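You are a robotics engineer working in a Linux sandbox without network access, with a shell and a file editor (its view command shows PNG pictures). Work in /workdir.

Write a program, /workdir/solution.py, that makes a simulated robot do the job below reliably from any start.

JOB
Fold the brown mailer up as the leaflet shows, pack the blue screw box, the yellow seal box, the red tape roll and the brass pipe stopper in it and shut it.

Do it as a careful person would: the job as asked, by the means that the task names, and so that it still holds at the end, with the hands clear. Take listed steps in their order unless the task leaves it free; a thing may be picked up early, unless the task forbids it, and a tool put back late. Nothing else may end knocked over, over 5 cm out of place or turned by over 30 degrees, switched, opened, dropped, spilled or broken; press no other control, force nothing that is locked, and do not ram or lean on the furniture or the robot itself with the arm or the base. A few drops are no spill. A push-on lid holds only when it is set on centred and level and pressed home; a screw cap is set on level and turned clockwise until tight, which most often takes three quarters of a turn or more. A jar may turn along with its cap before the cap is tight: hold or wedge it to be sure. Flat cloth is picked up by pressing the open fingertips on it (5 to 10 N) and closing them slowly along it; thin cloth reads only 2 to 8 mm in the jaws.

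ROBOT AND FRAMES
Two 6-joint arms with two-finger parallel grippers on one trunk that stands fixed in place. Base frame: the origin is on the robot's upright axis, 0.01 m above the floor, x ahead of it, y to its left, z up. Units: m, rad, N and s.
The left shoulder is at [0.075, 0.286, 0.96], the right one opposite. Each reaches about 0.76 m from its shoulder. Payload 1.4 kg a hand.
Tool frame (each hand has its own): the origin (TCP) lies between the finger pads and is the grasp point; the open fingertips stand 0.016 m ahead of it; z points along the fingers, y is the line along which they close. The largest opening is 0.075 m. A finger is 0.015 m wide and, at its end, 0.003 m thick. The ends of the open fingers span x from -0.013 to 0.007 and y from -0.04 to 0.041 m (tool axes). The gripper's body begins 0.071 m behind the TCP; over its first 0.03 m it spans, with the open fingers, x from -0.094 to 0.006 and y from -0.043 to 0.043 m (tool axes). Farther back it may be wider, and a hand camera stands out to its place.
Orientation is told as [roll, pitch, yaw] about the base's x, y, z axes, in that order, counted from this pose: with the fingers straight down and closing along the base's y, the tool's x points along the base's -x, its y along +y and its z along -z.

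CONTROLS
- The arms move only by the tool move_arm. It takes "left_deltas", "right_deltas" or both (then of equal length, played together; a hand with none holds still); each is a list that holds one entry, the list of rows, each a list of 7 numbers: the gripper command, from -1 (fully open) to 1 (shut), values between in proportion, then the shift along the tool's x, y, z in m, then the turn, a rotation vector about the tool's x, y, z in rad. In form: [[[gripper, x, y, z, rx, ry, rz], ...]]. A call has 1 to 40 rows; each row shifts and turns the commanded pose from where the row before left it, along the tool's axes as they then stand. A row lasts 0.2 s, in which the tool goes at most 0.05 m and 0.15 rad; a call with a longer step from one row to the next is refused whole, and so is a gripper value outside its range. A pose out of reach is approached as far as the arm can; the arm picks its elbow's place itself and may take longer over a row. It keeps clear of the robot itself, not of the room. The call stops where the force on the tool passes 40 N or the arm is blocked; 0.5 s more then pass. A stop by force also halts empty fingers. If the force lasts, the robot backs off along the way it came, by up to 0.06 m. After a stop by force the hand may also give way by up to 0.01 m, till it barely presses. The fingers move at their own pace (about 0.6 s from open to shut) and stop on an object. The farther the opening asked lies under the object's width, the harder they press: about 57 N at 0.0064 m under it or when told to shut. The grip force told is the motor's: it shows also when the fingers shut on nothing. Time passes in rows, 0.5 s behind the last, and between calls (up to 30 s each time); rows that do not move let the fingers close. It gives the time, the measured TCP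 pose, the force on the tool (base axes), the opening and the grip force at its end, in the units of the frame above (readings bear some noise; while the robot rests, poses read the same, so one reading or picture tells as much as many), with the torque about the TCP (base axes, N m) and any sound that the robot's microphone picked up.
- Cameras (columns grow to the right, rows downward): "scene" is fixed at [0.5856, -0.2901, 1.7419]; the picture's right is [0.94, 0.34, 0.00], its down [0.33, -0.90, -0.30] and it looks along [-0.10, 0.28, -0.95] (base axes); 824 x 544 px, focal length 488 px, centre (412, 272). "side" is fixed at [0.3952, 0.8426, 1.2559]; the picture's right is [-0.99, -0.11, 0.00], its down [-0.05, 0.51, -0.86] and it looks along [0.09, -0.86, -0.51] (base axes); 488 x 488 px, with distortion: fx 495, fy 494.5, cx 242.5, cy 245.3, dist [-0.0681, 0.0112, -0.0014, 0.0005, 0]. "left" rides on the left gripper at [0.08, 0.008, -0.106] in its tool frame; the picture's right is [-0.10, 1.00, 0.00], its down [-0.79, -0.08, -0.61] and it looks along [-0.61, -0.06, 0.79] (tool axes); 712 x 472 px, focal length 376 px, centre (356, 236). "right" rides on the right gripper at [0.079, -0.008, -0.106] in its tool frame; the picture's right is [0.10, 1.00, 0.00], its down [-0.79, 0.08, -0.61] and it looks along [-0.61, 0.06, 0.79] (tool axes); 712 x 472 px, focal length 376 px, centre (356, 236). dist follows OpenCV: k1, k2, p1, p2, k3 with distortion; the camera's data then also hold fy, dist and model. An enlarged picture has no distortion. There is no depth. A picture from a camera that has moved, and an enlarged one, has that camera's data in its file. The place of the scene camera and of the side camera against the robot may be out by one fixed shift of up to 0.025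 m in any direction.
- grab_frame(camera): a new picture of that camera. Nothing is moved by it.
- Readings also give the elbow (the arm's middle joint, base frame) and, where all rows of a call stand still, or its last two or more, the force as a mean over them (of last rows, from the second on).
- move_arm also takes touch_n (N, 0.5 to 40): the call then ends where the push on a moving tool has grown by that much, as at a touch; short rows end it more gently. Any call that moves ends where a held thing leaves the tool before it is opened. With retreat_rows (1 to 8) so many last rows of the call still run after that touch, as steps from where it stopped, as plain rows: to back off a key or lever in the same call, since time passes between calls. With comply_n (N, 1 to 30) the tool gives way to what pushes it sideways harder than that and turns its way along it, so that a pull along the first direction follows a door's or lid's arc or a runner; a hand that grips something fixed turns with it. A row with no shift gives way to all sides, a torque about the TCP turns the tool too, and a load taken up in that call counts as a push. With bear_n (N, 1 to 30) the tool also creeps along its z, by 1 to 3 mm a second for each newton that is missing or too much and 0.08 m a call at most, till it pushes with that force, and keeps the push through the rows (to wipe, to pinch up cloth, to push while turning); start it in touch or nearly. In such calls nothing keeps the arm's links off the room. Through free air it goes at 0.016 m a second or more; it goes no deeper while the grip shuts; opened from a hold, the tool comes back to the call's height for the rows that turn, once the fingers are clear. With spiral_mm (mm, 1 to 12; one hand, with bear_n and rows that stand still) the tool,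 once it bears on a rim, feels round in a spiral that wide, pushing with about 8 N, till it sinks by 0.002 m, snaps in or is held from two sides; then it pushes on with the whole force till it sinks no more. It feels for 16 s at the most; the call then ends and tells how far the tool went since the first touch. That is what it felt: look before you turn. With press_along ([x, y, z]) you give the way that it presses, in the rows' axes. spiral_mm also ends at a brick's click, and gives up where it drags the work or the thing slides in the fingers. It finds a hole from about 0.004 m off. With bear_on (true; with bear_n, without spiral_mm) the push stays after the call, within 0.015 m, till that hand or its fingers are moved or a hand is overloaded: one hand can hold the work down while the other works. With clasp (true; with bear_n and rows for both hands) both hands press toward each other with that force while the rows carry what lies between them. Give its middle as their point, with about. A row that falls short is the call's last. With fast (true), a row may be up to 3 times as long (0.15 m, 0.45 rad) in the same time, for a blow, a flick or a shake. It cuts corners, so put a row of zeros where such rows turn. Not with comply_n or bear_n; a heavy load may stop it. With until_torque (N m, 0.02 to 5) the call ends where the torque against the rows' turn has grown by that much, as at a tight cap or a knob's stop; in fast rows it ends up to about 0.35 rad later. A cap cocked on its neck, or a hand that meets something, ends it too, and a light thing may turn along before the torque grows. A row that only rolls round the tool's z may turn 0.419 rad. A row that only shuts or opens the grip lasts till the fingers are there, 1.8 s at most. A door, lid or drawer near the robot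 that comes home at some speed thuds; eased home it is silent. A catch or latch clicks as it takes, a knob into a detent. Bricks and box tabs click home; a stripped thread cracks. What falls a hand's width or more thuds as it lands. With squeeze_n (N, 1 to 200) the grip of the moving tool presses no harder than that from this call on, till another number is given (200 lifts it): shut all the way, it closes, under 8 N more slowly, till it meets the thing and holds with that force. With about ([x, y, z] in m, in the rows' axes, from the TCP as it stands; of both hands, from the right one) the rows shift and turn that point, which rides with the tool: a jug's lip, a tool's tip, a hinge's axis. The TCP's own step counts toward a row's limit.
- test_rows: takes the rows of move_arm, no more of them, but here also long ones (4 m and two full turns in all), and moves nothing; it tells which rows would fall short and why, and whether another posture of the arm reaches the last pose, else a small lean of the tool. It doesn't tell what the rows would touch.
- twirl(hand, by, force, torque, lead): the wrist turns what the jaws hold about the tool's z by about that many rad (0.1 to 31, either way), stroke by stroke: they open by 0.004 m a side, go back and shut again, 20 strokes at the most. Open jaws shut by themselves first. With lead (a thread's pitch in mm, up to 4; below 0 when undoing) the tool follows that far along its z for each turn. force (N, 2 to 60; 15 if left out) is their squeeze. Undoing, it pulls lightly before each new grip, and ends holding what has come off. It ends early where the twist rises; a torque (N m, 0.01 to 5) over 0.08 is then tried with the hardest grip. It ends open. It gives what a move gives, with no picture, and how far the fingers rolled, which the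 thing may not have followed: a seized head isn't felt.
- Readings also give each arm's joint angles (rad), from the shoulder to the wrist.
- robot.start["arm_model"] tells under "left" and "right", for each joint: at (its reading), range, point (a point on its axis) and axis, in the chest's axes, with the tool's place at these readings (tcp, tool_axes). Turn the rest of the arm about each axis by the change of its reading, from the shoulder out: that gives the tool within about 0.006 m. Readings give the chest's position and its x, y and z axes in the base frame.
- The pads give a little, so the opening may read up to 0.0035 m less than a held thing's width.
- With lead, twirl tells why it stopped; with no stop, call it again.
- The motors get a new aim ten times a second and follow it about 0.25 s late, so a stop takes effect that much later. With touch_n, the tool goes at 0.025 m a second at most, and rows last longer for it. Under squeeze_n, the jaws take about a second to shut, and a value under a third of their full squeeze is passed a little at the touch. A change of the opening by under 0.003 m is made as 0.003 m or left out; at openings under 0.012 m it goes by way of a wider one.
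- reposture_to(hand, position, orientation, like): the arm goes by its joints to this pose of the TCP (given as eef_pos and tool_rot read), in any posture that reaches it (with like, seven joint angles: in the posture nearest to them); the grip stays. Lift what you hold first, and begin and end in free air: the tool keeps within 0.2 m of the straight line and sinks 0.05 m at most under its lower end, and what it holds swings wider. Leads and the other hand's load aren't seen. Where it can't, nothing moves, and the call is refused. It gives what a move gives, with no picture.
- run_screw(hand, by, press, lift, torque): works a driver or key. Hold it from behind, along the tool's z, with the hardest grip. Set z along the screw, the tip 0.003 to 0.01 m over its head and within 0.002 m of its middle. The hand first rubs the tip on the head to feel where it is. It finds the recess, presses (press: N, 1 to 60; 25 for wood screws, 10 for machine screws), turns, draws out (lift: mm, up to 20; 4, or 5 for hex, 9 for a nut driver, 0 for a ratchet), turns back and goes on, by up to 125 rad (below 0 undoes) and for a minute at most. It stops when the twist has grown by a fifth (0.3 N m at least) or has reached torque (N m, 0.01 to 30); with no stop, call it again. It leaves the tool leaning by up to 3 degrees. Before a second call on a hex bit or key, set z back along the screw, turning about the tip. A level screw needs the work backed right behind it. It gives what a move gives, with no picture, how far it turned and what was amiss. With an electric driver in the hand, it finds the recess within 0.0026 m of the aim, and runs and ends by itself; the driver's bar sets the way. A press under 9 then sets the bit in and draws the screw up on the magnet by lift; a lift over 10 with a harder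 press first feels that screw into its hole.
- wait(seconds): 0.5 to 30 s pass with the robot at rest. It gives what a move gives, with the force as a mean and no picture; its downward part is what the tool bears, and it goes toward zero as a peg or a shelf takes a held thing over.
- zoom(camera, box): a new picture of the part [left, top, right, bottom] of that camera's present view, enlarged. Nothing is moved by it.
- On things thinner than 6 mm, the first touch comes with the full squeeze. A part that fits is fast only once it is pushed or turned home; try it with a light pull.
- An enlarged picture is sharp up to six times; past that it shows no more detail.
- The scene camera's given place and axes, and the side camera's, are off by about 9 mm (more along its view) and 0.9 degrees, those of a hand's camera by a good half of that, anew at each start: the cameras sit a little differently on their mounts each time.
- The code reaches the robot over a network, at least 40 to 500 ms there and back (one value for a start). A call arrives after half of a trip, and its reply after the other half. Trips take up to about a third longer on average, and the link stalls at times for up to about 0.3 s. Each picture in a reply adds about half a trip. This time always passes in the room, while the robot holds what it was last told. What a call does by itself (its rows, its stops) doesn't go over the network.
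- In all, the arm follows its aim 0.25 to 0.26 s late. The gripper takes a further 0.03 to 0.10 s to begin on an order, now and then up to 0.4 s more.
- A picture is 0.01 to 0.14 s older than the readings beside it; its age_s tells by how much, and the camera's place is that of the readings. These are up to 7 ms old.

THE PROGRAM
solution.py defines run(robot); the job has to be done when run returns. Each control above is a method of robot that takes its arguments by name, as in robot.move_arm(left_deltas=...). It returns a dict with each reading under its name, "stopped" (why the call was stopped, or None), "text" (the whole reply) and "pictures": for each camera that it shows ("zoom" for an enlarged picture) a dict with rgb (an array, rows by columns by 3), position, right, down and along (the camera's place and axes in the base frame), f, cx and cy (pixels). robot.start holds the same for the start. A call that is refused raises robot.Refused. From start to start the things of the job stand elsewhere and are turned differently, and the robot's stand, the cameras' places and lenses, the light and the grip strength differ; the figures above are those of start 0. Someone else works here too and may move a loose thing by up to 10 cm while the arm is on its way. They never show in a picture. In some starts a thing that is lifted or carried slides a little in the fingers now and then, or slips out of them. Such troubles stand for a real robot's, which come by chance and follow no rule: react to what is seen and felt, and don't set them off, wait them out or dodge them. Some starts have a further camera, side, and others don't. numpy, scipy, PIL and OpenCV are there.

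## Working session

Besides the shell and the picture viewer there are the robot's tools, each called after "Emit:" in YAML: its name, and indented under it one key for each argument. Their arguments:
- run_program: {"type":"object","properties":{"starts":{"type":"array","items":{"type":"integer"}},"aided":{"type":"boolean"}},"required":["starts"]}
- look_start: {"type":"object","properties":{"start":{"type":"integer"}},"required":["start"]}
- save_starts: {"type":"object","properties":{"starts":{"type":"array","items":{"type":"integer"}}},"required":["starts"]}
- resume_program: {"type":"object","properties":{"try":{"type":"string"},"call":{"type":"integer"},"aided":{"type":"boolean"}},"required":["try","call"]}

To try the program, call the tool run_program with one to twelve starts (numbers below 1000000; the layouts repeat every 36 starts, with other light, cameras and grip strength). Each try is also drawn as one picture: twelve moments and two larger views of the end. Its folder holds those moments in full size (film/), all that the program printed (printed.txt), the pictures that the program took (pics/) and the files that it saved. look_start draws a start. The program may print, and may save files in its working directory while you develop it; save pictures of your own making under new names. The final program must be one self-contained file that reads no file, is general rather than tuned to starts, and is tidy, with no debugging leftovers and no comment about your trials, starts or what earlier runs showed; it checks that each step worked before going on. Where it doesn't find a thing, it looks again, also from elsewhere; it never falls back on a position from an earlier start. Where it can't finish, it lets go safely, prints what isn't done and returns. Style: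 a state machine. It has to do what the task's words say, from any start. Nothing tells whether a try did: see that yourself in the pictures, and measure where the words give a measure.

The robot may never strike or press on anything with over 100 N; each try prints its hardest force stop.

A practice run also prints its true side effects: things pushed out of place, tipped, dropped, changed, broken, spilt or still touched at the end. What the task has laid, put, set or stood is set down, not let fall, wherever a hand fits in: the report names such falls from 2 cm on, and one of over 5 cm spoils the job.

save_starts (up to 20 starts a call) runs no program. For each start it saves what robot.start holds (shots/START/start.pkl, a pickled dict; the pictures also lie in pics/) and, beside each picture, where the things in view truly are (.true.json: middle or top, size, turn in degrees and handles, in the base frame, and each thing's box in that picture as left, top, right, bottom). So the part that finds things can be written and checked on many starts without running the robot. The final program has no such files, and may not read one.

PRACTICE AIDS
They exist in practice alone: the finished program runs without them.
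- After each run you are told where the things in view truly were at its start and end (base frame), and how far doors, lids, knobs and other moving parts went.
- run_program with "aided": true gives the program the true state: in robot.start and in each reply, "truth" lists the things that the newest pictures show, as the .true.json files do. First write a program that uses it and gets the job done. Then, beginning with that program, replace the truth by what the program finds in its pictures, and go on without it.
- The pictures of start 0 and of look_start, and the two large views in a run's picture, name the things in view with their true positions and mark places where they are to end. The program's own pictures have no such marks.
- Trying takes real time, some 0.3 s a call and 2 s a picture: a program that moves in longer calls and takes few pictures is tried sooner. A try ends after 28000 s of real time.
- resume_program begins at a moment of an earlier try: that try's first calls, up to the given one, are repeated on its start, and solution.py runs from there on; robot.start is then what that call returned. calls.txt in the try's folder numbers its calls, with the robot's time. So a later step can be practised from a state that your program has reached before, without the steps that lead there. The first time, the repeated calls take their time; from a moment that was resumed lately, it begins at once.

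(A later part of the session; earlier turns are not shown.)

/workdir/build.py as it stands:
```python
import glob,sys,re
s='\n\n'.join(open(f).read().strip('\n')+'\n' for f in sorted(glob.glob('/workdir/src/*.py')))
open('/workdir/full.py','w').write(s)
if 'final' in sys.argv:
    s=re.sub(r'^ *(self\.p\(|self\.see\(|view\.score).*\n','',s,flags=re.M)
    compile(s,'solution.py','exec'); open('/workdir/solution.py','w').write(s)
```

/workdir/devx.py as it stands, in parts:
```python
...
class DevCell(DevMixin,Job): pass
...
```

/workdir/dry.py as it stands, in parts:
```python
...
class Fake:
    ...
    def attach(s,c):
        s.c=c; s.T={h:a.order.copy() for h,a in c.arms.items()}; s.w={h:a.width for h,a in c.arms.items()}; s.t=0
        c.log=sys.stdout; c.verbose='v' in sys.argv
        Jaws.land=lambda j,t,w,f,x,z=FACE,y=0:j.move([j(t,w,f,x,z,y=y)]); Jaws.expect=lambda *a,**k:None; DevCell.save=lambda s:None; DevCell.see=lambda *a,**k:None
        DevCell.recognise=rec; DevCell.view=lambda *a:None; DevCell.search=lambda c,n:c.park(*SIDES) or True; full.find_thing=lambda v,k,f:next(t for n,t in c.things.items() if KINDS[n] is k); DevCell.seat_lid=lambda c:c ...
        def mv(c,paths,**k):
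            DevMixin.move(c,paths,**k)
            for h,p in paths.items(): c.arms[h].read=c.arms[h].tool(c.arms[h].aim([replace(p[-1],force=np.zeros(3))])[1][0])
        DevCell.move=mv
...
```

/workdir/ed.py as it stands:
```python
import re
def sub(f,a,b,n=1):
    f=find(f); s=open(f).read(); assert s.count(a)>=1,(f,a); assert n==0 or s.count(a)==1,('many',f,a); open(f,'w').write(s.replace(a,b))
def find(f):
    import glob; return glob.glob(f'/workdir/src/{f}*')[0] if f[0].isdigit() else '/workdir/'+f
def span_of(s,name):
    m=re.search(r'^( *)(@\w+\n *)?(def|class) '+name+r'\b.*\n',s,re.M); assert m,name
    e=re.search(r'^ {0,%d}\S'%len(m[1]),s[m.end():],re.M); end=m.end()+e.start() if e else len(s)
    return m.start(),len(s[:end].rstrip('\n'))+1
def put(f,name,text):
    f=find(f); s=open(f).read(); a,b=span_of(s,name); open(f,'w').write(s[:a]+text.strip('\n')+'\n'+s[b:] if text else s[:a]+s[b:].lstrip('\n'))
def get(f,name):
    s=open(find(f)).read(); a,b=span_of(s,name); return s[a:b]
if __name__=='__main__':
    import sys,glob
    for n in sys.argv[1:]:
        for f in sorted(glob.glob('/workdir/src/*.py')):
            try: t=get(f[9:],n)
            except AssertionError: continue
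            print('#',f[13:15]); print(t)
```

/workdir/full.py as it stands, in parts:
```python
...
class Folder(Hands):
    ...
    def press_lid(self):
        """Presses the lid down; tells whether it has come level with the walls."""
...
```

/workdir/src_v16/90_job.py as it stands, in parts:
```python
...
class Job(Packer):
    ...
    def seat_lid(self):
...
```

```bash
cd /workdir && python3 - <<'E'
from ed import *
sub('dry.py',"DevCell.seat_lid=lambda c:c.press_lid() and None; DevCell.seat_lid.__name__='seat_lid'","DevCell.find_lid=lambda c:90")
E
python3 build.py; (SEED=3 OMP_NUM_THREADS=1 nice python3 plan36.py "range(36)" > /tmp/p36.txt 2>&1 &) ; sleep 5; python3 build.py final; cp -r src src_v17; cp solution.py final_v17.py; awk 'length>128' solution.py; wc -l solution.py; python3 -c "import solution"; sed -n '/def fold_wing/,/def press_lid/p' solution.py
```

```text
        jaws = self.choose([crease('right outer wall', along=10)], steps, self.side_hands, sides=['right'], pitches=(33, 39, 45))
2389 solution.py
    def fold_wing(self, side, last):
        """Pushes a wing of the lid round and clamps it against the lid, while the other hand holds the box.

        After the last wing that other hand has to reach the tuck.
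        """
        name, sign, first = f'{side} wing', SIGN[side], self.angles.get(f'{side} wing', 0)

        def steps(jaws):
            return [jaws.sweeping(name, first - 50, 0, 45), jaws.sweeping(name, first - 50, 0, 12),
                    *(jaws.sweeping(name, angle) for angle in np.linspace(first, 160, 17)),
                    *[jaws.sweeping(name, 170, grip=0)] * 3]

        def partner(jaws, path):
            return self.steadier(jaws, path) + ([self.lid_hand(jaws, path[-1])] if last else [])
        along, least = (0, 24) if self.covered() else (22, 42)
        jaws = self.choose([crease(name, self.angles, -sign * along)], lambda jaws: steps(jaws)[::3], partner, sides=[side],
                           pitches=-sign * np.arange(least, least + 13, 6), flips=[sign])
        self.steady(jaws.partners[0])
        self.travel(side, steps(jaws)[0])
        jaws.move(steps(jaws)[1:], pace=8, spin=4, squeeze=25)
        jaws.expect(3 * CARD)
        self.angles[name] = 172
        self.dwell()
        return jaws

    def freeing(self, jaws):
        """The steps that let a wing spring back; under a low lid the finger dips over the side wall for that."""
        name = f'{jaws.side} wing'
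        if self.covered():
            steps = [jaws.sweeping(name, angle, lean=160 - angle) for angle in (155, 142, 130, 118)]
            return [*steps, steps[-1].back(60, steps[-1].width)]
        return [*(jaws.sweeping(name, angle) for angle in (160, 140, 120, 95)),
                jaws.sweeping(name, 80, 0), jaws.sweeping(name, 80, 0, 45)]

    def free_wing(self, jaws, placed=lambda step: step):
        name = f'{jaws.side} wing'
        self.angles[name] = rest_after(self.angles[name])
        jaws.move([placed(step) for step in self.freeing(jaws)], pace=8)

    def tucking(self, jaws):
        first = self.angles.get('tuck', 0)
        return [jaws.sweeping('tuck', first - 45, 0, 25), jaws.sweeping('tuck', first - 45, 0, 8),
                *(jaws.sweeping('tuck', angle, radius=34, lean=np.interp(angle, (45, 100), (0, 30)), grip=grip)
                  for angle, grip in np.linspace((first, 25 + first / 2), (112, 52), 13))]

    def lowered(self, step, lid, push=0):
        """The step moved along with the lid as that comes down to this angle."""
        return replace(self.along(step.folding({**step.angles, 'tuck': 105}), 'lid', {'lid': lid}), force=-push * Z)

    def leading(self, step, push=0):
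        return [self.lowered(step, lid, push) for lid in np.linspace(self.angles['lid'], TUCKED, 9)]

    def lowering(self, jaws, held):
        deep = apply(inv(jaws.frame) @ held.pose, jaws.arm.tip + Y * jaws.flip * held.width / 2)[0] - 3
        return [*self.leading(held, 3),
                *(self.lowered(jaws(tilt, width, 1, deep, -FACE), lid, push) for tilt, width, lid, push in (
                    (-132, held.width + 6, TUCKED, 4), (-145, 58, TUCKED, 4), (-160, 72, 69, 4), (-168, 72, 76, 6),
                    (-175, 72, 83, 7), (-178, 72, 87, 9)))]

    def lid_hand(self, clamp, clamping):
        """The best bearing of the right hand to shut the lid that the left one clamps."""
        def steps(jaws):
            return self.tucking(jaws)[::2] + self.lowering(jaws, self.tucking(jaws)[-1])[::2]
        jaws = self.options([crease('tuck', self.angles, -25)], steps, ['right'], (28, 36, 44),
                            beside=self.sweep('left', [clamping]))[0]
        if self.covered():
            low = [self.lowered(step, TUCKED) for step in [clamping, *self.freeing(clamp)[2:]]]
            jaws.ease = min(jaws.ease, self.ease('left', low, self.sweep('right', steps(jaws)[-4:-3])))
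        return jaws

    def shut_lid(self, clamp):
        """While one hand clamps the lid, the other folds the tuck down on a wing; then it leads the lid down by that fold.

        A lid that has been down before does not spring up into that grip, so there the clamping hand goes along.
        """
        def lower(part, lag):
            paths = {jaws.side: [step.moved(lag) for step in path[part]], clamp.side: beside[part]}
            self.move({side: steps for side, steps in paths.items() if steps}, pace=15, spin=8,
                      squeeze=25 if beside else 200)
        jaws = clamp.partners[1]
        path = self.tucking(jaws)
        self.travel(jaws.side, path[0])
        against = -.7 * sin(self.angles['lid']) * np.array([1, 1, 0])       # or the box would slide
        self.move({jaws.side: path[1:], clamp.side: [Step(clamp.arm.pose(), 0, against * step.force) for step in path[1:]]},
                  pace=8, squeeze=25)
        jaws.move([replace(path[-1], width=0)], squeeze=16)
        jaws.expect(42, 14)
        held = Step(jaws.arm.pose(), jaws.arm.width - 2)
        path, beside = self.lowering(jaws, held), self.leading(Step(clamp.arm.pose(), 0)) if self.covered() else []
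        if not beside:
            jaws.move([replace(held, force=-5 * Z)])
            self.free_wing(clamp)
        lower(slice(7), shift())
        lag = shift(*path[6].pose[:3, 3] - jaws.arm.pose()[:3, 3])
        lower(slice(7, 9), lag)
        if beside:
            off = beside[0].pose @ inv(clamp.sweeping('left wing', 170).pose)
            self.free_wing(clamp, lambda step: self.lowered(step.moved(off), TUCKED))
        lower(slice(9, None), lag)
        self.angles.update({'lid': 88, 'tuck': 90, 'left wing': self.angles['right wing']})
        self.withdraw(jaws.side)

    def press_lid(self):
```

```bash
cd /workdir && python3 - <<'E'
from ed import *
sub('70',"steps, self.side_hands, sides=['right'], pitches=(33, 39, 45))","steps, self.side_hands, sides=['right'],\n                           pitches=(33, 39, 45))")
E
python3 build.py final; cp src/* src_v17/; cp solution.py final_v17.py
```

```text
(no output)
```

Emit:
run_program:
  starts: [1010,1011,1012,1013,1014,1015,1016,1017,1018,1019]

```text
start 1010: the program ran to its end; ended at 1236 s after 340 calls; force stops 0; side effects: none; picture: runs/147_start1010/film.png
truly, at the start (base frame, m): brown mailer middle [0.42, 0.111, 0.744], turned -30.0 degrees; blue screw box middle [0.725, -0.186, 0.755], turned 20.0 degrees; brown mailer inside top [0.422, 0.115, 0.746], turned -30.0 degrees; yellow seal box middle [0.65, -0.148, 0.755], turned 20.0 degrees; red tape roll middle [0.681, -0.266, 0.755], turned 16.0 degrees; brass pipe stopper middle [0.755, -0.254, 0.757], turned 16.0 degrees; brown mailer left front ear middle [0.277, 0.092, 0.744], turned to -0.0 degrees (shut 90.0, open 0.0); brown mailer front wall middle [0.376, 0.034, 0.744], turned to 0.0 degrees (shut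 90.0, open 0.0); brown mailer left outer wall middle [0.311, 0.174, 0.744], turned to -0.0 degrees (shut 90.0, open 0.0); brown mailer left wall top middle [0.28, 0.191, 0.744], turned to 0.0 degrees (shut 90.0, open 0.0); brown mailer left inner wall middle [0.249, 0.209, 0.744], turned to 0.0 degrees (shut 90.0, open 0.0); brown mailer left back ear middle [0.364, 0.244, 0.744], turned to 0.0 degrees (shut 90.0, open 0.0); brown mailer right front ear middle [0.477, -0.022, 0.744], turned to -0.0 degrees (shut 90.0, open 0.0); brown mailer back wall middle [0.465, 0.189, 0.744], turned to -0.0 degrees (shut 90.0, open 0.0); brown mailer right outer wall middle [0.53, 0.049, 0.744], turned to -0.0 degrees (shut 90.0, open 0.0); brown mailer right wall top middle [0.561, 0.031, 0.744], turned to 0.0 degrees (shut 90.0, open 0.0)
truly, at the end (base frame, m): brown mailer middle [0.408, 0.124, 0.744], turned -59.0 degrees; blue screw box middle [0.725, -0.186, 0.755], turned 20.0 degrees; brown mailer inside top [0.411, 0.126, 0.746], turned -59.0 degrees; yellow seal box middle [0.65, -0.148, 0.755], turned 20.0 degrees; red tape roll middle [0.681, -0.266, 0.755], turned 16.0 degrees; brass pipe stopper middle [0.755, -0.254, 0.757], turned 16.0 degrees; brown mailer left inner wall middle [0.308, 0.293, 0.754], turned to 17.9 degrees (shut 90.0, open 0.0); brown mailer left wall top middle [0.325, 0.264, 0.744], turned to 0.3 degrees (shut 90.0, open 0.0); brown mailer left front ear middle [0.293, 0.19, 0.775], turned to -11.1 degrees (shut 90.0, open 0.0); brown mailer left outer wall middle [0.344, 0.233, 0.744], turned to -0.0 degrees (shut 90.0, open 0.0); brown mailer left back ear middle [0.422, 0.234, 0.782], turned to 96.7 degrees (shut 90.0, open 0.0);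 brown mailer left lid wing middle [0.488, 0.295, 0.812], turned to 0.2 degrees (shut 90.0, open 0.0); brown mailer front wall middle [0.356, 0.094, 0.776], turned to 83.2 degrees (shut 90.0, open 0.0)
truly, parts that move: brown mailer left front ear turns from 90 (shut) to 0 (open) degrees: -0 at the start, -25.2 to -0 on the way, -11.1 at the end; brown mailer front wall turns from 90 (shut) to 0 (open) degrees: 0 at the start, 0 to 147.2 on the way, 83.2 at the end; brown mailer left outer wall turns from 90 (shut) to 0 (open) degrees: -0 at the start, -0 to 0.1 on the way, -0 at the end; brown mailer left wall top turns from 90 (shut) to 0 (open) degrees: 0 at the start, -0.8 to 0.3 on the way, 0.3 at the end; brown mailer left inner wall turns from 90 (shut) to 0 (open) degrees: 0 at the start, 0 to 43.7 on the way, 17.9 at the end; brown mailer left back ear turns from 90 (shut) to 0 (open) degrees: 0 at the start, 0 to 162.1 on the way, 96.7 at the end; brown mailer right front ear turns from 90 (shut) to 0 (open) degrees: -0 at the start, -25.2 to -0 on the way, -11 at the end; brown mailer back wall turns from 90 (shut) to 0 (open) degrees: -0 at the start, -0.3 to 87.8 on the way, 34 at the end
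Setback in lift_edges: the blank is not where it was
Setback in turn_front_ears: the left hand does not hold what it should
Setback in turn_front_ears: the left hand does not hold what it should
Setback in turn_front_ears: the left hand does not hold what it should
Setback in turn_front_ears: the left hand does not hold what it should
Setback in turn_front_ears: the left hand does not hold what it should
Not done: turn front ears and all that follows it.

start 1011: the program ran to its end; ended at 1590 s after 491 calls; force stops 0; side effects: none; picture: runs/147_start1011/film.png
truly, at the start (base frame, m): brown mailer middle [0.297, 0.175, 0.744], turned -25.0 degrees; blue screw box middle [0.579, -0.061, 0.755], turned 146.0 degrees; brown mailer inside top [0.298, 0.178, 0.746], turned -25.0 degrees; yellow seal box middle [0.594, -0.144, 0.755], turned 146.0 degrees; red tape roll middle [0.67, -0.049, 0.755], turned 142.0 degrees; brass pipe stopper middle [0.616, 0.003, 0.757], turned 142.0 degrees; brown mailer right outer wall middle [0.411, 0.121, 0.744], turned to -0.0 degrees (shut 90.0, open 0.0); brown mailer back wall middle [0.335, 0.255, 0.744], turned to -0.0 degrees (shut 90.0, open 0.0); brown mailer right back ear middle [0.438, 0.205, 0.744], turned to 0.0 degrees (shut 90.0, open 0.0); brown mailer right wall top middle [0.443, 0.106, 0.744], turned to 0.0 degrees (shut 90.0, open 0.0); brown mailer front wall middle [0.259, 0.095, 0.744], turned to 0.0 degrees (shut 90.0, open 0.0); brown mailer right front ear middle [0.363, 0.046, 0.744], turned to -0.0 degrees (shut 90.0, open 0.0); brown mailer right inner wall middle [0.475, 0.091, 0.744], turned to 0.0 degrees (shut 90.0, open 0.0); brown mailer lid middle [0.372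, 0.334, 0.744], turned to -0.0 degrees (shut 90.0, open 0.0); brown mailer right lid wing middle [0.468, 0.289, 0.744], turned to 0.0 degrees (shut 90.0, open 0.0); brown mailer left back ear middle [0.23, 0.303, 0.744], turned to 0.0 degrees (shut 90.0, open 0.0)
truly, at the end (base frame, m): brown mailer middle [0.372, 0.048, 0.744], turned -95.0 degrees; blue screw box middle [0.393, 0.088, 0.754], turned 176.0 degrees; brown mailer inside top [0.376, 0.048, 0.746], turned -95.0 degrees; yellow seal box middle [0.388, 0.005, 0.754], turned 176.0 degrees; red tape roll middle [0.352, 0.053, 0.754], turned 169.0 degrees; brass pipe stopper middle [0.341, 0.004, 0.756], turned 174.0 degrees; brown mailer left wall top middle [0.379, 0.138, 0.809], turned to 89.8 degrees (shut 90.0, open 0.0); brown mailer left outer wall middle [0.38, 0.141, 0.777], turned to 89.6 degrees (shut 90.0, open 0.0); brown mailer left inner wall middle [0.379, 0.134, 0.777], turned to 89.6 degrees (shut 90.0, open 0.0); brown mailer left lid wing middle [0.38, 0.124, 0.784], turned to 103.2 degrees (shut 90.0, open 0.0); brown mailer left back ear middle [0.41, 0.135, 0.775], turned to 89.5 degrees (shut 90.0, open 0.0); brown mailer right wall top middle [0.365, -0.042, 0.809], turned to 90.8 degrees (shut 90.0, open 0.0); brown mailer right front ear middle [0.333, -0.039, 0.776], turned to 89.5 degrees (shut 90.0, open 0.0); brown mailer front wall middle [0.315, 0.053, 0.776], turned to 89.4 degrees (shut 90.0, open 0.0); brown mailer tuck flap middle [0.318, 0.052, 0.776], turned to 88.1 degrees (shut 90.0, open 0.0); brown mailer right outer wall middle [0.364, -0.045, 0.777], turned to 89.6 degrees (shut 90.0, open 0.0)
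truly, parts that move: brown mailer right outer wall turns from 90 (shut) to 0 (open) degrees: -0 at the start, -0.1 to 90.5 on the way, 89.6 at the end; brown mailer back wall turns from 90 (shut) to 0 (open) degrees: -0 at the start, -0.2 to 90.9 on the way, 90.9 at the end; brown mailer right back ear turns from 90 (shut) to 0 (open) degrees: 0 at the start, 0 to 164.2 on the way, 89.5 at the end; brown mailer right wall top turns from 90 (shut) to 0 (open) degrees: 0 at the start, -3.3 to 92.7 on the way, 90.8 at the end; brown mailer front wall turns from 90 (shut) to 0 (open) degrees: 0 at the start, 0 to 147.6 on the way, 89.4 at the end; brown mailer right front ear turns from 90 (shut) to 0 (open) degrees: -0 at the start, -26.8 to 159.6 on the way, 89.5 at the end; brown mailer right inner wall turns from 90 (shut) to 0 (open) degrees: 0 at the start, 0 to 137.5 on the way, 88.6 at the end; brown mailer lid turns from 90 (shut) to 0 (open) degrees: -0 at the start, -1.4 to 91.5 on the way, 91.5 at the end
The mailer is folded, packed and shut.

start 1012: the program ran to its end; ended at 1626 s after 530 calls; force stops 0; side effects: order tray was pushed out of place; picture: runs/147_start1012/film.png
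truly, at the start (base frame, m): brown mailer middle [0.328, 0.239, 0.76], turned -35.0 degrees; blue screw box middle [0.665, 0.048, 0.77], turned -95.0 degrees; brown mailer inside top [0.33, 0.242, 0.761], turned -35.0 degrees; yellow seal box middle [0.731, 0.101, 0.77], turned -95.0 degrees; red tape roll middle [0.611, 0.122, 0.77], turned -99.0 degrees; brass pipe stopper middle [0.592, 0.05, 0.772], turned -99.0 degrees; brown mailer left outer wall middle [0.225, 0.311, 0.76], turned to -0.0 degrees (shut 90.0, open 0.0); brown mailer back wall middle [0.38, 0.311, 0.76], turned to -0.0 degrees (shut 90.0, open 0.0); brown mailer front wall middle [0.277, 0.166, 0.76], turned to 0.0 degrees (shut 90.0, open 0.0); brown mailer left back ear middle [0.285, 0.377, 0.76], turned to 0.0 degrees (shut 90.0, open 0.0); brown mailer left front ear middle [0.184, 0.234, 0.76], turned to -0.0 degrees (shut 90.0, open 0.0); brown mailer left wall top middle [0.196, 0.332, 0.76], turned to 0.0 degrees (shut 90.0, open 0.0); brown mailer left inner wall middle [0.167, 0.353, 0.76], turned to 0.0 degrees (shut 90.0, open 0.0); brown mailer right outer wall middle [0.431, 0.166, 0.76], turned to -0.0 degrees (shut 90.0, open 0.0); brown mailer right back ear middle [0.473, 0.244, 0.76], turned to 0.0 degrees (shut 90.0, open 0.0); brown mailer lid middle [0.43, 0.383, 0.76], turned to -0.0 degrees (shut 90.0, open 0.0)
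truly, at the end (base frame, m): brown mailer middle [0.335, 0.247, 0.76], turned -44.0 degrees; blue screw box middle [0.337, 0.295, 0.769], turned -43.0 degrees; brown mailer inside top [0.338, 0.25, 0.761], turned -44.0 degrees; yellow seal box middle [0.378, 0.073, 0.77], turned -58.0 degrees; red tape roll middle [0.299, 0.289, 0.784], turned 120.0 degrees; brass pipe stopper middle [0.358, -0.016, 0.772], turned -49.0 degrees; brown mailer left lid wing middle [0.299, 0.362, 0.88], turned to -1.0 degrees (shut 90.0, open 0.0); brown mailer left wall top middle [0.271, 0.31, 0.825], turned to 90.1 degrees (shut 90.0, open 0.0); brown mailer left outer wall middle [0.268, 0.312, 0.793], turned to 89.6 degrees (shut 90.0, open 0.0); brown mailer left inner wall middle [0.273, 0.307, 0.793], turned to 89.3 degrees (shut 90.0, open 0.0); brown mailer tuck flap middle [0.376, 0.289, 0.963], turned to 0.0 degrees (shut 90.0, open 0.0); brown mailer lid middle [0.375, 0.288, 0.88], turned to -0.4 degrees (shut 90.0, open 0.0); brown mailer front wall middle [0.296, 0.206, 0.792], turned to 89.6 degrees (shut 90.0, open 0.0); brown mailer back wall middle [0.375, 0.288, 0.792], turned to 89.8 degrees (shut 90.0, open 0.0); brown mailer right wall top middle [0.4, 0.184, 0.825], turned to 88.2 degrees (shut 90.0, open 0.0); brown mailer right lid wing middle [0.452, 0.215, 0.88], turned to -1.4 degrees (shut 90.0, open 0.0)
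truly, parts that move: brown mailer left outer wall turns from 90 (shut) to 0 (open) degrees: -0 at the start, -0.1 to 90.5 on the way, 89.6 at the end; brown mailer back wall turns from 90 (shut) to 0 (open) degrees: -0 at the start, -0.1 to 91.4 on the way, 89.8 at the end; brown mailer front wall turns from 90 (shut) to 0 (open) degrees: 0 at the start, 0 to 148.2 on the way, 89.6 at the end; brown mailer left back ear turns from 90 (shut) to 0 (open) degrees: 0 at the start, 0 to 166.5 on the way, 89.5 at the end; brown mailer left front ear turns from 90 (shut) to 0 (open) degrees: -0 at the start, -27.8 to 159.4 on the way, 89.5 at the end; brown mailer left wall top turns from 90 (shut) to 0 (open) degrees: 0 at the start, -2.9 to 91.2 on the way, 90.1 at the end; brown mailer left inner wall turns from 90 (shut) to 0 (open) degrees: 0 at the start, 0 to 138.8 on the way, 89.3 at the end; brown mailer right outer wall turns from 90 (shut) to 0 (open) degrees: -0 at the start, -0.1 to 90.5 on the way, 89.6 at the end
Setback in pack_goods: a pose was out of reach
Setback in pack_goods: the left hand does not hold what it should
Setback in pack_goods: the red tape roll is not where it was
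Setback in pack_goods: the left hand does not hold what it should
Setback in pack_goods: the red tape roll is not to be seen
Not done: pack goods and all that follows it.

start 1013: the program ran to its end; ended at 1969 s after 532 calls; force stops 0; side effects: none; picture: runs/147_start1013/film.png
truly, at the start (base frame, m): brown mailer middle [0.301, 0.061, 0.75], turned -64.0 degrees; blue screw box middle [0.519, -0.175, 0.761], turned 111.0 degrees; brown mailer inside top [0.304, 0.062, 0.752], turned -64.0 degrees; yellow seal box middle [0.482, -0.25, 0.761], turned 111.0 degrees; red tape roll middle [0.6, -0.217, 0.761], turned 107.0 degrees; brass pipe stopper middle [0.586, -0.144, 0.763], turned 107.0 degrees; brown mailer front wall middle [0.222, 0.021, 0.75], turned to 0.0 degrees (shut 90.0, open 0.0); brown mailer right inner wall middle [0.389, -0.116, 0.75], turned to 0.0 degrees (shut 90.0, open 0.0); brown mailer right front ear middle [0.274, -0.081, 0.75], turned to -0.0 degrees (shut 90.0, open 0.0); brown mailer right outer wall middle [0.357, -0.052, 0.75], turned to -0.0 degrees (shut 90.0, open 0.0); brown mailer back wall middle [0.381, 0.1, 0.75], turned to -0.0 degrees (shut 90.0, open 0.0); brown mailer right wall top middle [0.373, -0.084, 0.75], turned to 0.0 degrees (shut 90.0, open 0.0); brown mailer left front ear middle [0.171, 0.124, 0.75], turned to -0.0 degrees (shut 90.0, open 0.0); brown mailer left outer wall middle [0.245, 0.173, 0.75], turned to -0.0 degrees (shut 90.0, open 0.0); brown mailer right back ear middle [0.431, -0.003, 0.75], turned to 0.0 degrees (shut 90.0, open 0.0); brown mailer left wall top middle [0.229, 0.205, 0.75], turned to 0.0 degrees (shut 90.0, open 0.0)
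truly, at the end (base frame, m): brown mailer middle [0.36, 0.046, 0.75], turned -97.0 degrees; blue screw box middle [0.385, 0.089, 0.76], turned 173.0 degrees; brown mailer inside top [0.364, 0.045, 0.752], turned -97.0 degrees; yellow seal box middle [0.379, 0.004, 0.76], turned 174.0 degrees; red tape roll middle [0.345, 0.052, 0.76], turned 97.0 degrees; brass pipe stopper middle [0.334, 0.005, 0.762], turned 52.0 degrees; brown mailer left front ear middle [0.34, 0.139, 0.782], turned to 89.5 degrees (shut 90.0, open 0.0); brown mailer left wall top middle [0.372, 0.135, 0.815], turned to 91.4 degrees (shut 90.0, open 0.0); brown mailer left outer wall middle [0.372, 0.138, 0.783], turned to 89.6 degrees (shut 90.0, open 0.0); brown mailer left inner wall middle [0.371, 0.131, 0.783], turned to 88.0 degrees (shut 90.0, open 0.0); brown mailer left lid wing middle [0.371, 0.121, 0.789], turned to 103.2 degrees (shut 90.0, open 0.0); brown mailer left back ear middle [0.403, 0.131, 0.781], turned to 89.5 degrees (shut 90.0, open 0.0); brown mailer front wall middle [0.304, 0.053, 0.782], turned to 89.3 degrees (shut 90.0, open 0.0); brown mailer tuck flap middle [0.307, 0.052, 0.781], turned to 88.2 degrees (shut 90.0, open 0.0); brown mailer lid middle [0.361, 0.045, 0.813], turned to 91.4 degrees (shut 90.0, open 0.0)
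truly, parts that move: brown mailer front wall turns from 90 (shut) to 0 (open) degrees: 0 at the start, 0 to 146.6 on the way, 89.3 at the end; brown mailer right inner wall turns from 90 (shut) to 0 (open) degrees: 0 at the start, 0 to 131.4 on the way, 89 at the end; brown mailer right front ear turns from 90 (shut) to 0 (open) degrees: -0 at the start, -23.7 to 157.3 on the way, 89.5 at the end; brown mailer right outer wall turns from 90 (shut) to 0 (open) degrees: -0 at the start, -0.1 to 90.5 on the way, 89.6 at the end; brown mailer back wall turns from 90 (shut) to 0 (open) degrees: -0 at the start, -0 to 91.1 on the way, 91 at the end; brown mailer right wall top turns from 90 (shut) to 0 (open) degrees: 0 at the start, -3.5 to 91.9 on the way, 90.4 at the end; brown mailer left front ear turns from 90 (shut) to 0 (open) degrees: -0 at the start, -23.7 to 159.4 on the way, 89.5 at the end; brown mailer left outer wall turns from 90 (shut) to 0 (open) degrees: -0 at the start, -0.3 to 90.5 on the way, 89.6 at the end
The mailer is folded, packed and shut.

start 1014: the program ran to its end; ended at 1631 s after 481 calls; force stops 0; side effects: none; picture: runs/147_start1014/film.png
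truly, at the start (base frame, m): brown mailer middle [0.324, 0.151, 0.749], turned -45.0 degrees; blue screw box middle [0.62, -0.127, 0.759], turned 10.0 degrees; brown mailer inside top [0.327, 0.153, 0.75], turned -45.0 degrees; yellow seal box middle [0.553, -0.076, 0.759], turned 10.0 degrees; red tape roll middle [0.563, -0.198, 0.759], turned 6.0 degrees; brass pipe stopper middle [0.637, -0.199, 0.761], turned 6.0 degrees; brown mailer front wall middle [0.261, 0.088, 0.749], turned to 0.0 degrees (shut 90.0, open 0.0); brown mailer right front ear middle [0.342, 0.007, 0.749], turned to -0.0 degrees (shut 90.0, open 0.0); brown mailer right outer wall middle [0.413, 0.061, 0.749], turned to -0.0 degrees (shut 90.0, open 0.0); brown mailer right wall top middle [0.438, 0.035, 0.749], turned to 0.0 degrees (shut 90.0, open 0.0); brown mailer back wall middle [0.388, 0.213, 0.749], turned to -0.0 degrees (shut 90.0, open 0.0); brown mailer right back ear middle [0.467, 0.13, 0.749], turned to 0.0 degrees (shut 90.0, open 0.0); brown mailer right inner wall middle [0.463, 0.01, 0.749], turned to 0.0 degrees (shut 90.0, open 0.0); brown mailer left front ear middle [0.181, 0.171, 0.749], turned to -0.0 degrees (shut 90.0, open 0.0); brown mailer left outer wall middle [0.236, 0.24, 0.749], turned to -0.0 degrees (shut 90.0, open 0.0); brown mailer left wall top middle [0.211, 0.266, 0.749], turned to 0.0 degrees (shut 90.0, open 0.0)
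truly, at the end (base frame, m): brown mailer middle [0.37, 0.043, 0.749], turned -95.0 degrees; blue screw box middle [0.398, 0.084, 0.758], turned -4.0 degrees; brown mailer inside top [0.374, 0.043, 0.75], turned -95.0 degrees; yellow seal box middle [0.394, 0.001, 0.758], turned -5.0 degrees; red tape roll middle [0.355, 0.048, 0.758], turned 3.0 degrees; brass pipe stopper middle [0.346, -0.002, 0.76], turned -4.0 degrees; brown mailer left front ear middle [0.346, 0.136, 0.78], turned to 89.5 degrees (shut 90.0, open 0.0); brown mailer left wall top middle [0.378, 0.133, 0.814], turned to 90.5 degrees (shut 90.0, open 0.0); brown mailer left outer wall middle [0.378, 0.136, 0.781], turned to 89.6 degrees (shut 90.0, open 0.0); brown mailer left inner wall middle [0.378, 0.129, 0.782], turned to 88.8 degrees (shut 90.0, open 0.0); brown mailer left lid wing middle [0.378, 0.119, 0.788], turned to 103.2 degrees (shut 90.0, open 0.0); brown mailer left back ear middle [0.409, 0.13, 0.779], turned to 89.5 degrees (shut 90.0, open 0.0)
truly, parts that move: brown mailer front wall turns from 90 (shut) to 0 (open) degrees: 0 at the start, 0 to 147.2 on the way, 89.4 at the end; brown mailer right front ear turns from 90 (shut) to 0 (open) degrees: -0 at the start, -25.3 to 159.6 on the way, 89.5 at the end; brown mailer right outer wall turns from 90 (shut) to 0 (open) degrees: -0 at the start, -0.1 to 90.4 on the way, 89.6 at the end; brown mailer right wall top turns from 90 (shut) to 0 (open) degrees: 0 at the start, -3.2 to 90.9 on the way, 88.8 at the end; brown mailer back wall turns from 90 (shut) to 0 (open) degrees: -0 at the start, -0.1 to 91 on the way, 91 at the end; brown mailer right back ear turns from 90 (shut) to 0 (open) degrees: 0 at the start, 0 to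 159.1 on the way, 89.5 at the end; brown mailer right inner wall turns from 90 (shut) to 0 (open) degrees: 0 at the start, 0 to 139.4 on the way, 90.5 at the end; brown mailer left front ear turns from 90 (shut) to 0 (open) degrees: -0 at the start, -25.3 to 158.4 on the way, 89.5 at the end
The mailer is folded, packed and shut.

start 1015: the program ran to its end; ended at 1764 s after 539 calls; force stops 0; side effects: none; picture: runs/147_start1015/film.png
truly, at the start (base frame, m): brown mailer middle [0.343, 0.153, 0.752], turned -78.0 degrees; blue screw box middle [0.62, -0.083, 0.762], turned 118.0 degrees; brown mailer inside top [0.346, 0.154, 0.753], turned -78.0 degrees; yellow seal box middle [0.594, -0.163, 0.762], turned 118.0 degrees; red tape roll middle [0.706, -0.115, 0.762], turned 114.0 degrees; brass pipe stopper middle [0.682, -0.044, 0.764], turned 114.0 degrees; brown mailer front wall middle [0.256, 0.134, 0.752], turned to 0.0 degrees (shut 90.0, open 0.0); brown mailer right front ear middle [0.281, 0.022, 0.752], turned to -0.0 degrees (shut 90.0, open 0.0); brown mailer right outer wall middle [0.369, 0.029, 0.752], turned to -0.0 degrees (shut 90.0, open 0.0); brown mailer back wall middle [0.43, 0.171, 0.752], turned to -0.0 degrees (shut 90.0, open 0.0); brown mailer left front ear middle [0.233, 0.247, 0.752], turned to -0.0 degrees (shut 90.0, open 0.0); brown mailer right wall top middle [0.376, -0.006, 0.752], turned to 0.0 degrees (shut 90.0, open 0.0); brown mailer left outer wall middle [0.317, 0.276, 0.752], turned to -0.0 degrees (shut 90.0, open 0.0); brown mailer right back ear middle [0.452, 0.058, 0.752], turned to 0.0 degrees (shut 90.0, open 0.0); brown mailer left back ear middle [0.405, 0.283, 0.752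], turned to 0.0 degrees (shut 90.0, open 0.0); brown mailer right inner wall middle [0.383, -0.04, 0.752], turned to 0.0 degrees (shut 90.0, open 0.0)
truly, at the end (base frame, m): brown mailer middle [0.363, 0.043, 0.752], turned -97.0 degrees; blue screw box middle [0.394, 0.084, 0.761], turned -8.0 degrees; brown mailer inside top [0.367, 0.043, 0.753], turned -97.0 degrees; yellow seal box middle [0.379, -0.006, 0.761], turned -11.0 degrees; red tape roll middle [0.353, 0.049, 0.761], turned 82.0 degrees; brass pipe stopper middle [0.339, -0.001, 0.763], turned 75.0 degrees; brown mailer left wall top middle [0.374, 0.133, 0.817], turned to 90.1 degrees (shut 90.0, open 0.0); brown mailer left outer wall middle [0.375, 0.136, 0.784], turned to 89.6 degrees (shut 90.0, open 0.0); brown mailer left inner wall middle [0.374, 0.129, 0.785], turned to 89.3 degrees (shut 90.0, open 0.0); brown mailer left lid wing middle [0.374, 0.119, 0.791], turned to 103.2 degrees (shut 90.0, open 0.0); brown mailer front wall middle [0.306, 0.051, 0.784], turned to 89.4 degrees (shut 90.0, open 0.0); brown mailer tuck flap middle [0.309, 0.05, 0.783], turned to 88.2 degrees (shut 90.0, open 0.0); brown mailer lid middle [0.363, 0.043, 0.814], turned to 91.4 degrees (shut 90.0, open 0.0); brown mailer right wall top middle [0.351, -0.046, 0.817], turned to 89.1 degrees (shut 90.0, open 0.0)
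truly, parts that move: brown mailer front wall turns from 90 (shut) to 0 (open) degrees: 0 at the start, 0 to 147.4 on the way, 89.4 at the end; brown mailer right front ear turns from 90 (shut) to 0 (open) degrees: -0 at the start, -25.8 to 159.8 on the way, 89.5 at the end; brown mailer right outer wall turns from 90 (shut) to 0 (open) degrees: -0 at the start, -0.1 to 90.4 on the way, 89.6 at the end; brown mailer back wall turns from 90 (shut) to 0 (open) degrees: -0 at the start, -0.2 to 91 on the way, 91 at the end; brown mailer left front ear turns from 90 (shut) to 0 (open) degrees: -0 at the start, -25.8 to 159.5 on the way, 89.5 at the end; brown mailer right wall top turns from 90 (shut) to 0 (open) degrees: 0 at the start, -3.4 to 91 on the way, 89.1 at the end; brown mailer left outer wall turns from 90 (shut) to 0 (open) degrees: -0 at the start, -0 to 90.4 on the way, 89.6 at the end; brown mailer right back ear turns from 90 (shut) to 0 (open) degrees: 0 at the start, 0 to 169 on the way, 89.5 at the end
The mailer is folded, packed and shut.

start 1016: the program ran to its end; ended at 1689 s after 530 calls; force stops 0; side effects: none; picture: runs/147_start1016/film.png
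truly, at the start (base frame, m): brown mailer middle [0.377, 0.176, 0.753], turned -23.0 degrees; blue screw box middle [0.57, -0.204, 0.764], turned -133.0 degrees; brown mailer inside top [0.379, 0.18, 0.755], turned -23.0 degrees; yellow seal box middle [0.654, -0.203, 0.764], turned -133.0 degrees; red tape roll middle [0.572, -0.113, 0.764], turned -137.0 degrees; brass pipe stopper middle [0.513, -0.158, 0.766], turned -137.0 degrees; brown mailer left front ear middle [0.237, 0.141, 0.753], turned to -0.0 degrees (shut 90.0, open 0.0); brown mailer front wall middle [0.342, 0.095, 0.753], turned to 0.0 degrees (shut 90.0, open 0.0); brown mailer left outer wall middle [0.262, 0.226, 0.753], turned to -0.0 degrees (shut 90.0, open 0.0); brown mailer left wall top middle [0.229, 0.24, 0.753], turned to 0.0 degrees (shut 90.0, open 0.0); brown mailer left inner wall middle [0.196, 0.254, 0.753], turned to 0.0 degrees (shut 90.0, open 0.0); brown mailer left back ear middle [0.306, 0.302, 0.753], turned to 0.0 degrees (shut 90.0, open 0.0); brown mailer back wall middle [0.413, 0.258, 0.753], turned to -0.0 degrees (shut 90.0, open 0.0); brown mailer right front ear middle [0.449, 0.05, 0.753], turned to -0.0 degrees (shut 90.0, open 0.0); brown mailer right outer wall middle [0.493, 0.126, 0.753], turned to -0.0 degrees (shut 90.0, open 0.0); brown mailer right back ear middle [0.518, 0.211, 0.753], turned to 0.0 degrees (shut 90.0, open 0.0)
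truly, at the end (base frame, m): brown mailer middle [0.364, 0.047, 0.753], turned -96.0 degrees; blue screw box middle [0.392, 0.087, 0.763], turned 174.0 degrees; brown mailer inside top [0.368, 0.046, 0.755], turned -96.0 degrees; yellow seal box middle [0.387, 0.003, 0.763], turned 174.0 degrees; red tape roll middle [0.347, 0.052, 0.763], turned -148.0 degrees; brass pipe stopper middle [0.339, 0.002, 0.765], turned 172.0 degrees; brown mailer left front ear middle [0.343, 0.14, 0.785], turned to 89.5 degrees (shut 90.0, open 0.0); brown mailer left wall top middle [0.374, 0.137, 0.818], turned to 92.2 degrees (shut 90.0, open 0.0); brown mailer left outer wall middle [0.375, 0.14, 0.786], turned to 89.6 degrees (shut 90.0, open 0.0); brown mailer left inner wall middle [0.374, 0.133, 0.786], turned to 87.2 degrees (shut 90.0, open 0.0); brown mailer left lid wing middle [0.374, 0.123, 0.793], turned to 103.2 degrees (shut 90.0, open 0.0); brown mailer left back ear middle [0.405, 0.133, 0.784], turned to 89.5 degrees (shut 90.0, open 0.0); brown mailer front wall middle [0.308, 0.053, 0.786], turned to 89.3 degrees (shut 90.0, open 0.0); brown mailer tuck flap middle [0.311, 0.053, 0.785], turned to 88.3 degrees (shut 90.0, open 0.0); brown mailer lid middle [0.365, 0.047, 0.816], turned to 91.3 degrees (shut 90.0, open 0.0); brown mailer right wall top middle [0.354, -0.043, 0.818], turned to 91.5 degrees (shut 90.0, open 0.0)
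truly, parts that move: brown mailer left front ear turns from 90 (shut) to 0 (open) degrees: -0 at the start, -25 to 160.1 on the way, 89.5 at the end; brown mailer front wall turns from 90 (shut) to 0 (open) degrees: 0 at the start, 0 to 147.1 on the way, 89.3 at the end; brown mailer left outer wall turns from 90 (shut) to 0 (open) degrees: -0 at the start, -0.2 to 90.4 on the way, 89.6 at the end; brown mailer left wall top turns from 90 (shut) to 0 (open) degrees: 0 at the start, -2.6 to 93.6 on the way, 92.2 at the end; brown mailer left inner wall turns from 90 (shut) to 0 (open) degrees: 0 at the start, 0 to 139.1 on the way, 87.2 at the end; brown mailer left back ear turns from 90 (shut) to 0 (open) degrees: 0 at the start, 0 to 159.2 on the way, 89.5 at the end; brown mailer back wall turns from 90 (shut) to 0 (open) degrees: -0 at the start, -0.2 to 91.1 on the way, 91.1 at the end; brown mailer right front ear turns from 90 (shut) to 0 (open) degrees: -0 at the start, -25 to 160 on the way, 89.5 at the end
The mailer is folded, packed and shut.

start 1017: the program ran to its end; ended at 1563 s after 474 calls; force stops 0; side effects: none; picture: runs/147_start1017/film.png
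truly, at the start (base frame, m): brown mailer middle [0.34, 0.115, 0.744], turned -38.0 degrees; blue screw box middle [0.561, -0.103, 0.755], turned 148.0 degrees; brown mailer inside top [0.343, 0.118, 0.746], turned -38.0 degrees; yellow seal box middle [0.577, -0.186, 0.755], turned 148.0 degrees; red tape roll middle [0.651, -0.088, 0.755], turned 144.0 degrees; brass pipe stopper middle [0.596, -0.038, 0.757], turned 144.0 degrees; brown mailer left outer wall middle [0.24, 0.192, 0.744], turned to -0.0 degrees (shut 90.0, open 0.0); brown mailer front wall middle [0.286, 0.045, 0.744], turned to 0.0 degrees (shut 90.0, open 0.0); brown mailer back wall middle [0.395, 0.186, 0.744], turned to -0.0 degrees (shut 90.0, open 0.0); brown mailer left front ear middle [0.195, 0.116, 0.744], turned to -0.0 degrees (shut 90.0, open 0.0); brown mailer left back ear middle [0.303, 0.255, 0.744], turned to 0.0 degrees (shut 90.0, open 0.0); brown mailer left wall top middle [0.212, 0.214, 0.744], turned to 0.0 degrees (shut 90.0, open 0.0); brown mailer left inner wall middle [0.184, 0.236, 0.744], turned to 0.0 degrees (shut 90.0, open 0.0); brown mailer right outer wall middle [0.44, 0.038, 0.744], turned to -0.0 degrees (shut 90.0, open 0.0); brown mailer right front ear middle [0.378, -0.025, 0.744], turned to -0.0 degrees (shut 90.0, open 0.0); brown mailer right back ear middle [0.485, 0.114, 0.744], turned to 0.0 degrees (shut 90.0, open 0.0)
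truly, at the end (base frame, m): brown mailer middle [0.365, 0.044, 0.744], turned -96.0 degrees; blue screw box middle [0.39, 0.09, 0.754], turned 171.0 degrees; brown mailer inside top [0.369, 0.044, 0.746], turned -96.0 degrees; yellow seal box middle [0.386, 0.003, 0.754], turned 172.0 degrees; red tape roll middle [0.352, 0.05, 0.754], turned 107.0 degrees; brass pipe stopper middle [0.338, 0.002, 0.756], turned 113.0 degrees; brown mailer left front ear middle [0.343, 0.137, 0.776], turned to 89.5 degrees (shut 90.0, open 0.0); brown mailer left wall top middle [0.375, 0.134, 0.809], turned to 90.3 degrees (shut 90.0, open 0.0); brown mailer left outer wall middle [0.375, 0.137, 0.777], turned to 89.6 degrees (shut 90.0, open 0.0); brown mailer left inner wall middle [0.374, 0.13, 0.777], turned to 89.0 degrees (shut 90.0, open 0.0); brown mailer left lid wing middle [0.374, 0.12, 0.784], turned to 103.2 degrees (shut 90.0, open 0.0); brown mailer left back ear middle [0.405, 0.13, 0.775], turned to 89.5 degrees (shut 90.0, open 0.0); brown mailer right wall top middle [0.355, -0.045, 0.81], turned to 88.3 degrees (shut 90.0, open 0.0); brown mailer front wall middle [0.308, 0.05, 0.777], turned to 89.2 degrees (shut 90.0, open 0.0); brown mailer tuck flap middle [0.311, 0.05, 0.776], turned to 88.3 degrees (shut 90.0, open 0.0); brown mailer right front ear middle [0.323, -0.042, 0.776], turned to 89.5 degrees (shut 90.0, open 0.0)
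truly, parts that move: brown mailer left outer wall turns from 90 (shut) to 0 (open) degrees: -0 at the start, -0.1 to 90.5 on the way, 89.6 at the end; brown mailer front wall turns from 90 (shut) to 0 (open) degrees: 0 at the start, 0 to 146.9 on the way, 89.2 at the end; brown mailer back wall turns from 90 (shut) to 0 (open) degrees: -0 at the start, -0.2 to 91.2 on the way, 91.1 at the end; brown mailer left front ear turns from 90 (shut) to 0 (open) degrees: -0 at the start, -24.3 to 159.5 on the way, 89.5 at the end; brown mailer left back ear turns from 90 (shut) to 0 (open) degrees: 0 at the start, 0 to 160.2 on the way, 89.5 at the end; brown mailer left wall top turns from 90 (shut) to 0 (open) degrees: 0 at the start, -3.2 to 91.7 on the way, 90.3 at the end; brown mailer left inner wall turns from 90 (shut) to 0 (open) degrees: 0 at the start, 0 to 137.4 on the way, 89 at the end; brown mailer right outer wall turns from 90 (shut) to 0 (open) degrees: -0 at the start, -0.1 to 90.4 on the way, 89.6 at the end
The mailer is folded, packed and shut.

start 1018: the program ran to its end; ended at 1764 s after 529 calls; force stops 0; side effects: none; picture: runs/147_start1018/film.png
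truly, at the start (base frame, m): brown mailer middle [0.298, 0.148, 0.748], turned -59.0 degrees; blue screw box middle [0.659, -0.074, 0.758], turned -60.0 degrees; brown mailer inside top [0.301, 0.15, 0.749], turned -59.0 degrees; yellow seal box middle [0.682, 0.006, 0.758], turned -60.0 degrees; red tape roll middle [0.572, -0.046, 0.758], turned -64.0 degrees; brass pipe stopper middle [0.598, -0.116, 0.76], turned -64.0 degrees; brown mailer back wall middle [0.374, 0.194, 0.748], turned to -0.0 degrees (shut 90.0, open 0.0); brown mailer left back ear middle [0.313, 0.292, 0.748], turned to 0.0 degrees (shut 90.0, open 0.0); brown mailer lid middle [0.449, 0.239, 0.748], turned to -0.0 degrees (shut 90.0, open 0.0); brown mailer left outer wall middle [0.233, 0.256, 0.748], turned to -0.0 degrees (shut 90.0, open 0.0); brown mailer right front ear middle [0.283, 0.004, 0.748], turned to -0.0 degrees (shut 90.0, open 0.0); brown mailer left lid wing middle [0.394, 0.33, 0.748], turned to 0.0 degrees (shut 90.0, open 0.0); brown mailer right inner wall middle [0.4, -0.021, 0.748], turned to 0.0 degrees (shut 90.0, open 0.0); brown mailer right back ear middle [0.433, 0.095, 0.748], turned to 0.0 degrees (shut 90.0, open 0.0); brown mailer right wall top middle [0.382, 0.009, 0.748], turned to 0.0 degrees (shut 90.0, open 0.0); brown mailer left wall top middle [0.214, 0.286, 0.748], turned to 0.0 degrees (shut 90.0, open 0.0)
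truly, at the end (base frame, m): brown mailer middle [0.359, 0.047, 0.748], turned -98.0 degrees; blue screw box middle [0.381, 0.09, 0.757], turned -7.0 degrees; brown mailer inside top [0.363, 0.046, 0.749], turned -98.0 degrees; yellow seal box middle [0.386, 0.012, 0.757], turned -97.0 degrees; red tape roll middle [0.334, 0.014, 0.757], turned -47.0 degrees; brass pipe stopper middle [0.338, 0.096, 0.759], turned -69.0 degrees; brown mailer left wall top middle [0.372, 0.136, 0.813], turned to 89.0 degrees (shut 90.0, open 0.0); brown mailer left outer wall middle [0.372, 0.139, 0.781], turned to 89.6 degrees (shut 90.0, open 0.0); brown mailer left inner wall middle [0.371, 0.132, 0.781], turned to 90.4 degrees (shut 90.0, open 0.0); brown mailer left lid wing middle [0.371, 0.122, 0.787], turned to 103.2 degrees (shut 90.0, open 0.0); mailer leaflet middle [0.525, 0.52, 0.879], turned -32.0 degrees; brown mailer front wall middle [0.302, 0.055, 0.78], turned to 89.4 degrees (shut 90.0, open 0.0); brown mailer tuck flap middle [0.305, 0.055, 0.779], turned to 88.1 degrees (shut 90.0, open 0.0); brown mailer lid middle [0.359, 0.047, 0.811], turned to 91.5 degrees (shut 90.0, open 0.0)
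truly, parts that move: brown mailer back wall turns from 90 (shut) to 0 (open) degrees: -0 at the start, -0.1 to 90.9 on the way, 90.9 at the end; brown mailer left back ear turns from 90 (shut) to 0 (open) degrees: 0 at the start, 0 to 159.4 on the way, 89.5 at the end; brown mailer lid turns from 90 (shut) to 0 (open) degrees: -0 at the start, -1.3 to 91.5 on the way, 91.5 at the end; brown mailer left outer wall turns from 90 (shut) to 0 (open) degrees: -0 at the start, -0.1 to 90.4 on the way, 89.6 at the end; brown mailer right front ear turns from 90 (shut) to 0 (open) degrees: -0 at the start, -21.5 to 160.2 on the way, 89.5 at the end; brown mailer left lid wing turns from 90 (shut) to 0 (open) degrees: 0 at the start, 0 to 172 on the way, 103.2 at the end; brown mailer right inner wall turns from 90 (shut) to 0 (open) degrees: 0 at the start, 0 to 128.5 on the way, 91.3 at the end; brown mailer right back ear turns from 90 (shut) to 0 (open) degrees: 0 at the start, 0 to 169.2 on the way, 89.5 at the end
The mailer is folded, packed and shut.

start 1019: the program ran to its end; ended at 1823 s after 551 calls; force stops 0; side effects: none; picture: runs/147_start1019/film.png
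truly, at the start (base frame, m): brown mailer middle [0.287, 0.149, 0.751], turned -4.0 degrees; blue screw box middle [0.621, -0.153, 0.762], turned -170.0 degrees; brown mailer inside top [0.287, 0.153, 0.753], turned -4.0 degrees; yellow seal box middle [0.689, -0.203, 0.762], turned -170.0 degrees; red tape roll middle [0.678, -0.082, 0.762], turned -174.0 degrees; brass pipe stopper middle [0.603, -0.082, 0.764], turned -174.0 degrees; brown mailer front wall middle [0.281, 0.061, 0.751], turned to 0.0 degrees (shut 90.0, open 0.0); brown mailer right outer wall middle [0.413, 0.141, 0.751], turned to -0.0 degrees (shut 90.0, open 0.0); brown mailer right front ear middle [0.396, 0.054, 0.751], turned to -0.0 degrees (shut 90.0, open 0.0); brown mailer back wall middle [0.293, 0.238, 0.751], turned to -0.0 degrees (shut 90.0, open 0.0); brown mailer right wall top middle [0.449, 0.139, 0.751], turned to 0.0 degrees (shut 90.0, open 0.0); brown mailer right back ear middle [0.408, 0.229, 0.751], turned to 0.0 degrees (shut 90.0, open 0.0); brown mailer left front ear middle [0.167, 0.069, 0.751], turned to -0.0 degrees (shut 90.0, open 0.0); brown mailer left outer wall middle [0.161, 0.157, 0.751], turned to -0.0 degrees (shut 90.0, open 0.0); brown mailer left back ear middle [0.178, 0.244, 0.751], turned to 0.0 degrees (shut 90.0, open 0.0); brown mailer right inner wall middle [0.484, 0.136, 0.751], turned to 0.0 degrees (shut 90.0, open 0.0)
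truly, at the end (base frame, m): brown mailer middle [0.354, 0.042, 0.751], turned -99.0 degrees; blue screw box middle [0.38, 0.085, 0.761], turned 173.0 degrees; brown mailer inside top [0.357, 0.042, 0.753], turned -99.0 degrees; yellow seal box middle [0.376, 0.0, 0.761], turned 172.0 degrees; red tape roll middle [0.34, 0.048, 0.761], turned 151.0 degrees; brass pipe stopper middle [0.325, -0.001, 0.763], turned 172.0 degrees; brown mailer left front ear middle [0.336, 0.136, 0.783], turned to 89.5 degrees (shut 90.0, open 0.0); brown mailer left wall top middle [0.367, 0.131, 0.816], turned to 90.0 degrees (shut 90.0, open 0.0); brown mailer left outer wall middle [0.368, 0.135, 0.784], turned to 89.6 degrees (shut 90.0, open 0.0); brown mailer left inner wall middle [0.367, 0.128, 0.784], turned to 89.3 degrees (shut 90.0, open 0.0); brown mailer left lid wing middle [0.366, 0.118, 0.791], turned to 103.2 degrees (shut 90.0, open 0.0); brown mailer left back ear middle [0.398, 0.126, 0.782], turned to 89.5 degrees (shut 90.0, open 0.0); brown mailer front wall middle [0.297, 0.051, 0.784], turned to 89.3 degrees (shut 90.0, open 0.0); brown mailer tuck flap middle [0.3, 0.05, 0.783], turned to 88.3 degrees (shut 90.0, open 0.0); brown mailer right wall top middle [0.34, -0.047, 0.817], turned to 87.2 degrees (shut 90.0, open 0.0)
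truly, parts that move: brown mailer front wall turns from 90 (shut) to 0 (open) degrees: 0 at the start, 0 to 146.5 on the way, 89.3 at the end; brown mailer right outer wall turns from 90 (shut) to 0 (open) degrees: -0 at the start, -0.1 to 90.5 on the way, 89.6 at the end; brown mailer right front ear turns from 90 (shut) to 0 (open) degrees: -0 at the start, -23.4 to 159.4 on the way, 89.5 at the end; brown mailer back wall turns from 90 (shut) to 0 (open) degrees: -0 at the start, -0.2 to 91.1 on the way, 91.1 at the end; brown mailer right wall top turns from 90 (shut) to 0 (open) degrees: 0 at the start, -3.3 to 89.9 on the way, 87.2 at the end; brown mailer right back ear turns from 90 (shut) to 0 (open) degrees: 0 at the start, 0 to 171.6 on the way, 89.5 at the end; brown mailer left front ear turns from 90 (shut) to 0 (open) degrees: -0 at the start, -23.4 to 159.9 on the way, 89.5 at the end; brown mailer left outer wall turns from 90 (shut) to 0 (open) degrees: -0 at the start, -0.1 to 90.5 on the way, 89.6 at the end
Setback in centre_blank: the fingertips find nothing to stand on
Setback in centre_blank: the fingertips find nothing to stand on
The mailer is folded, packed and shut.
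```

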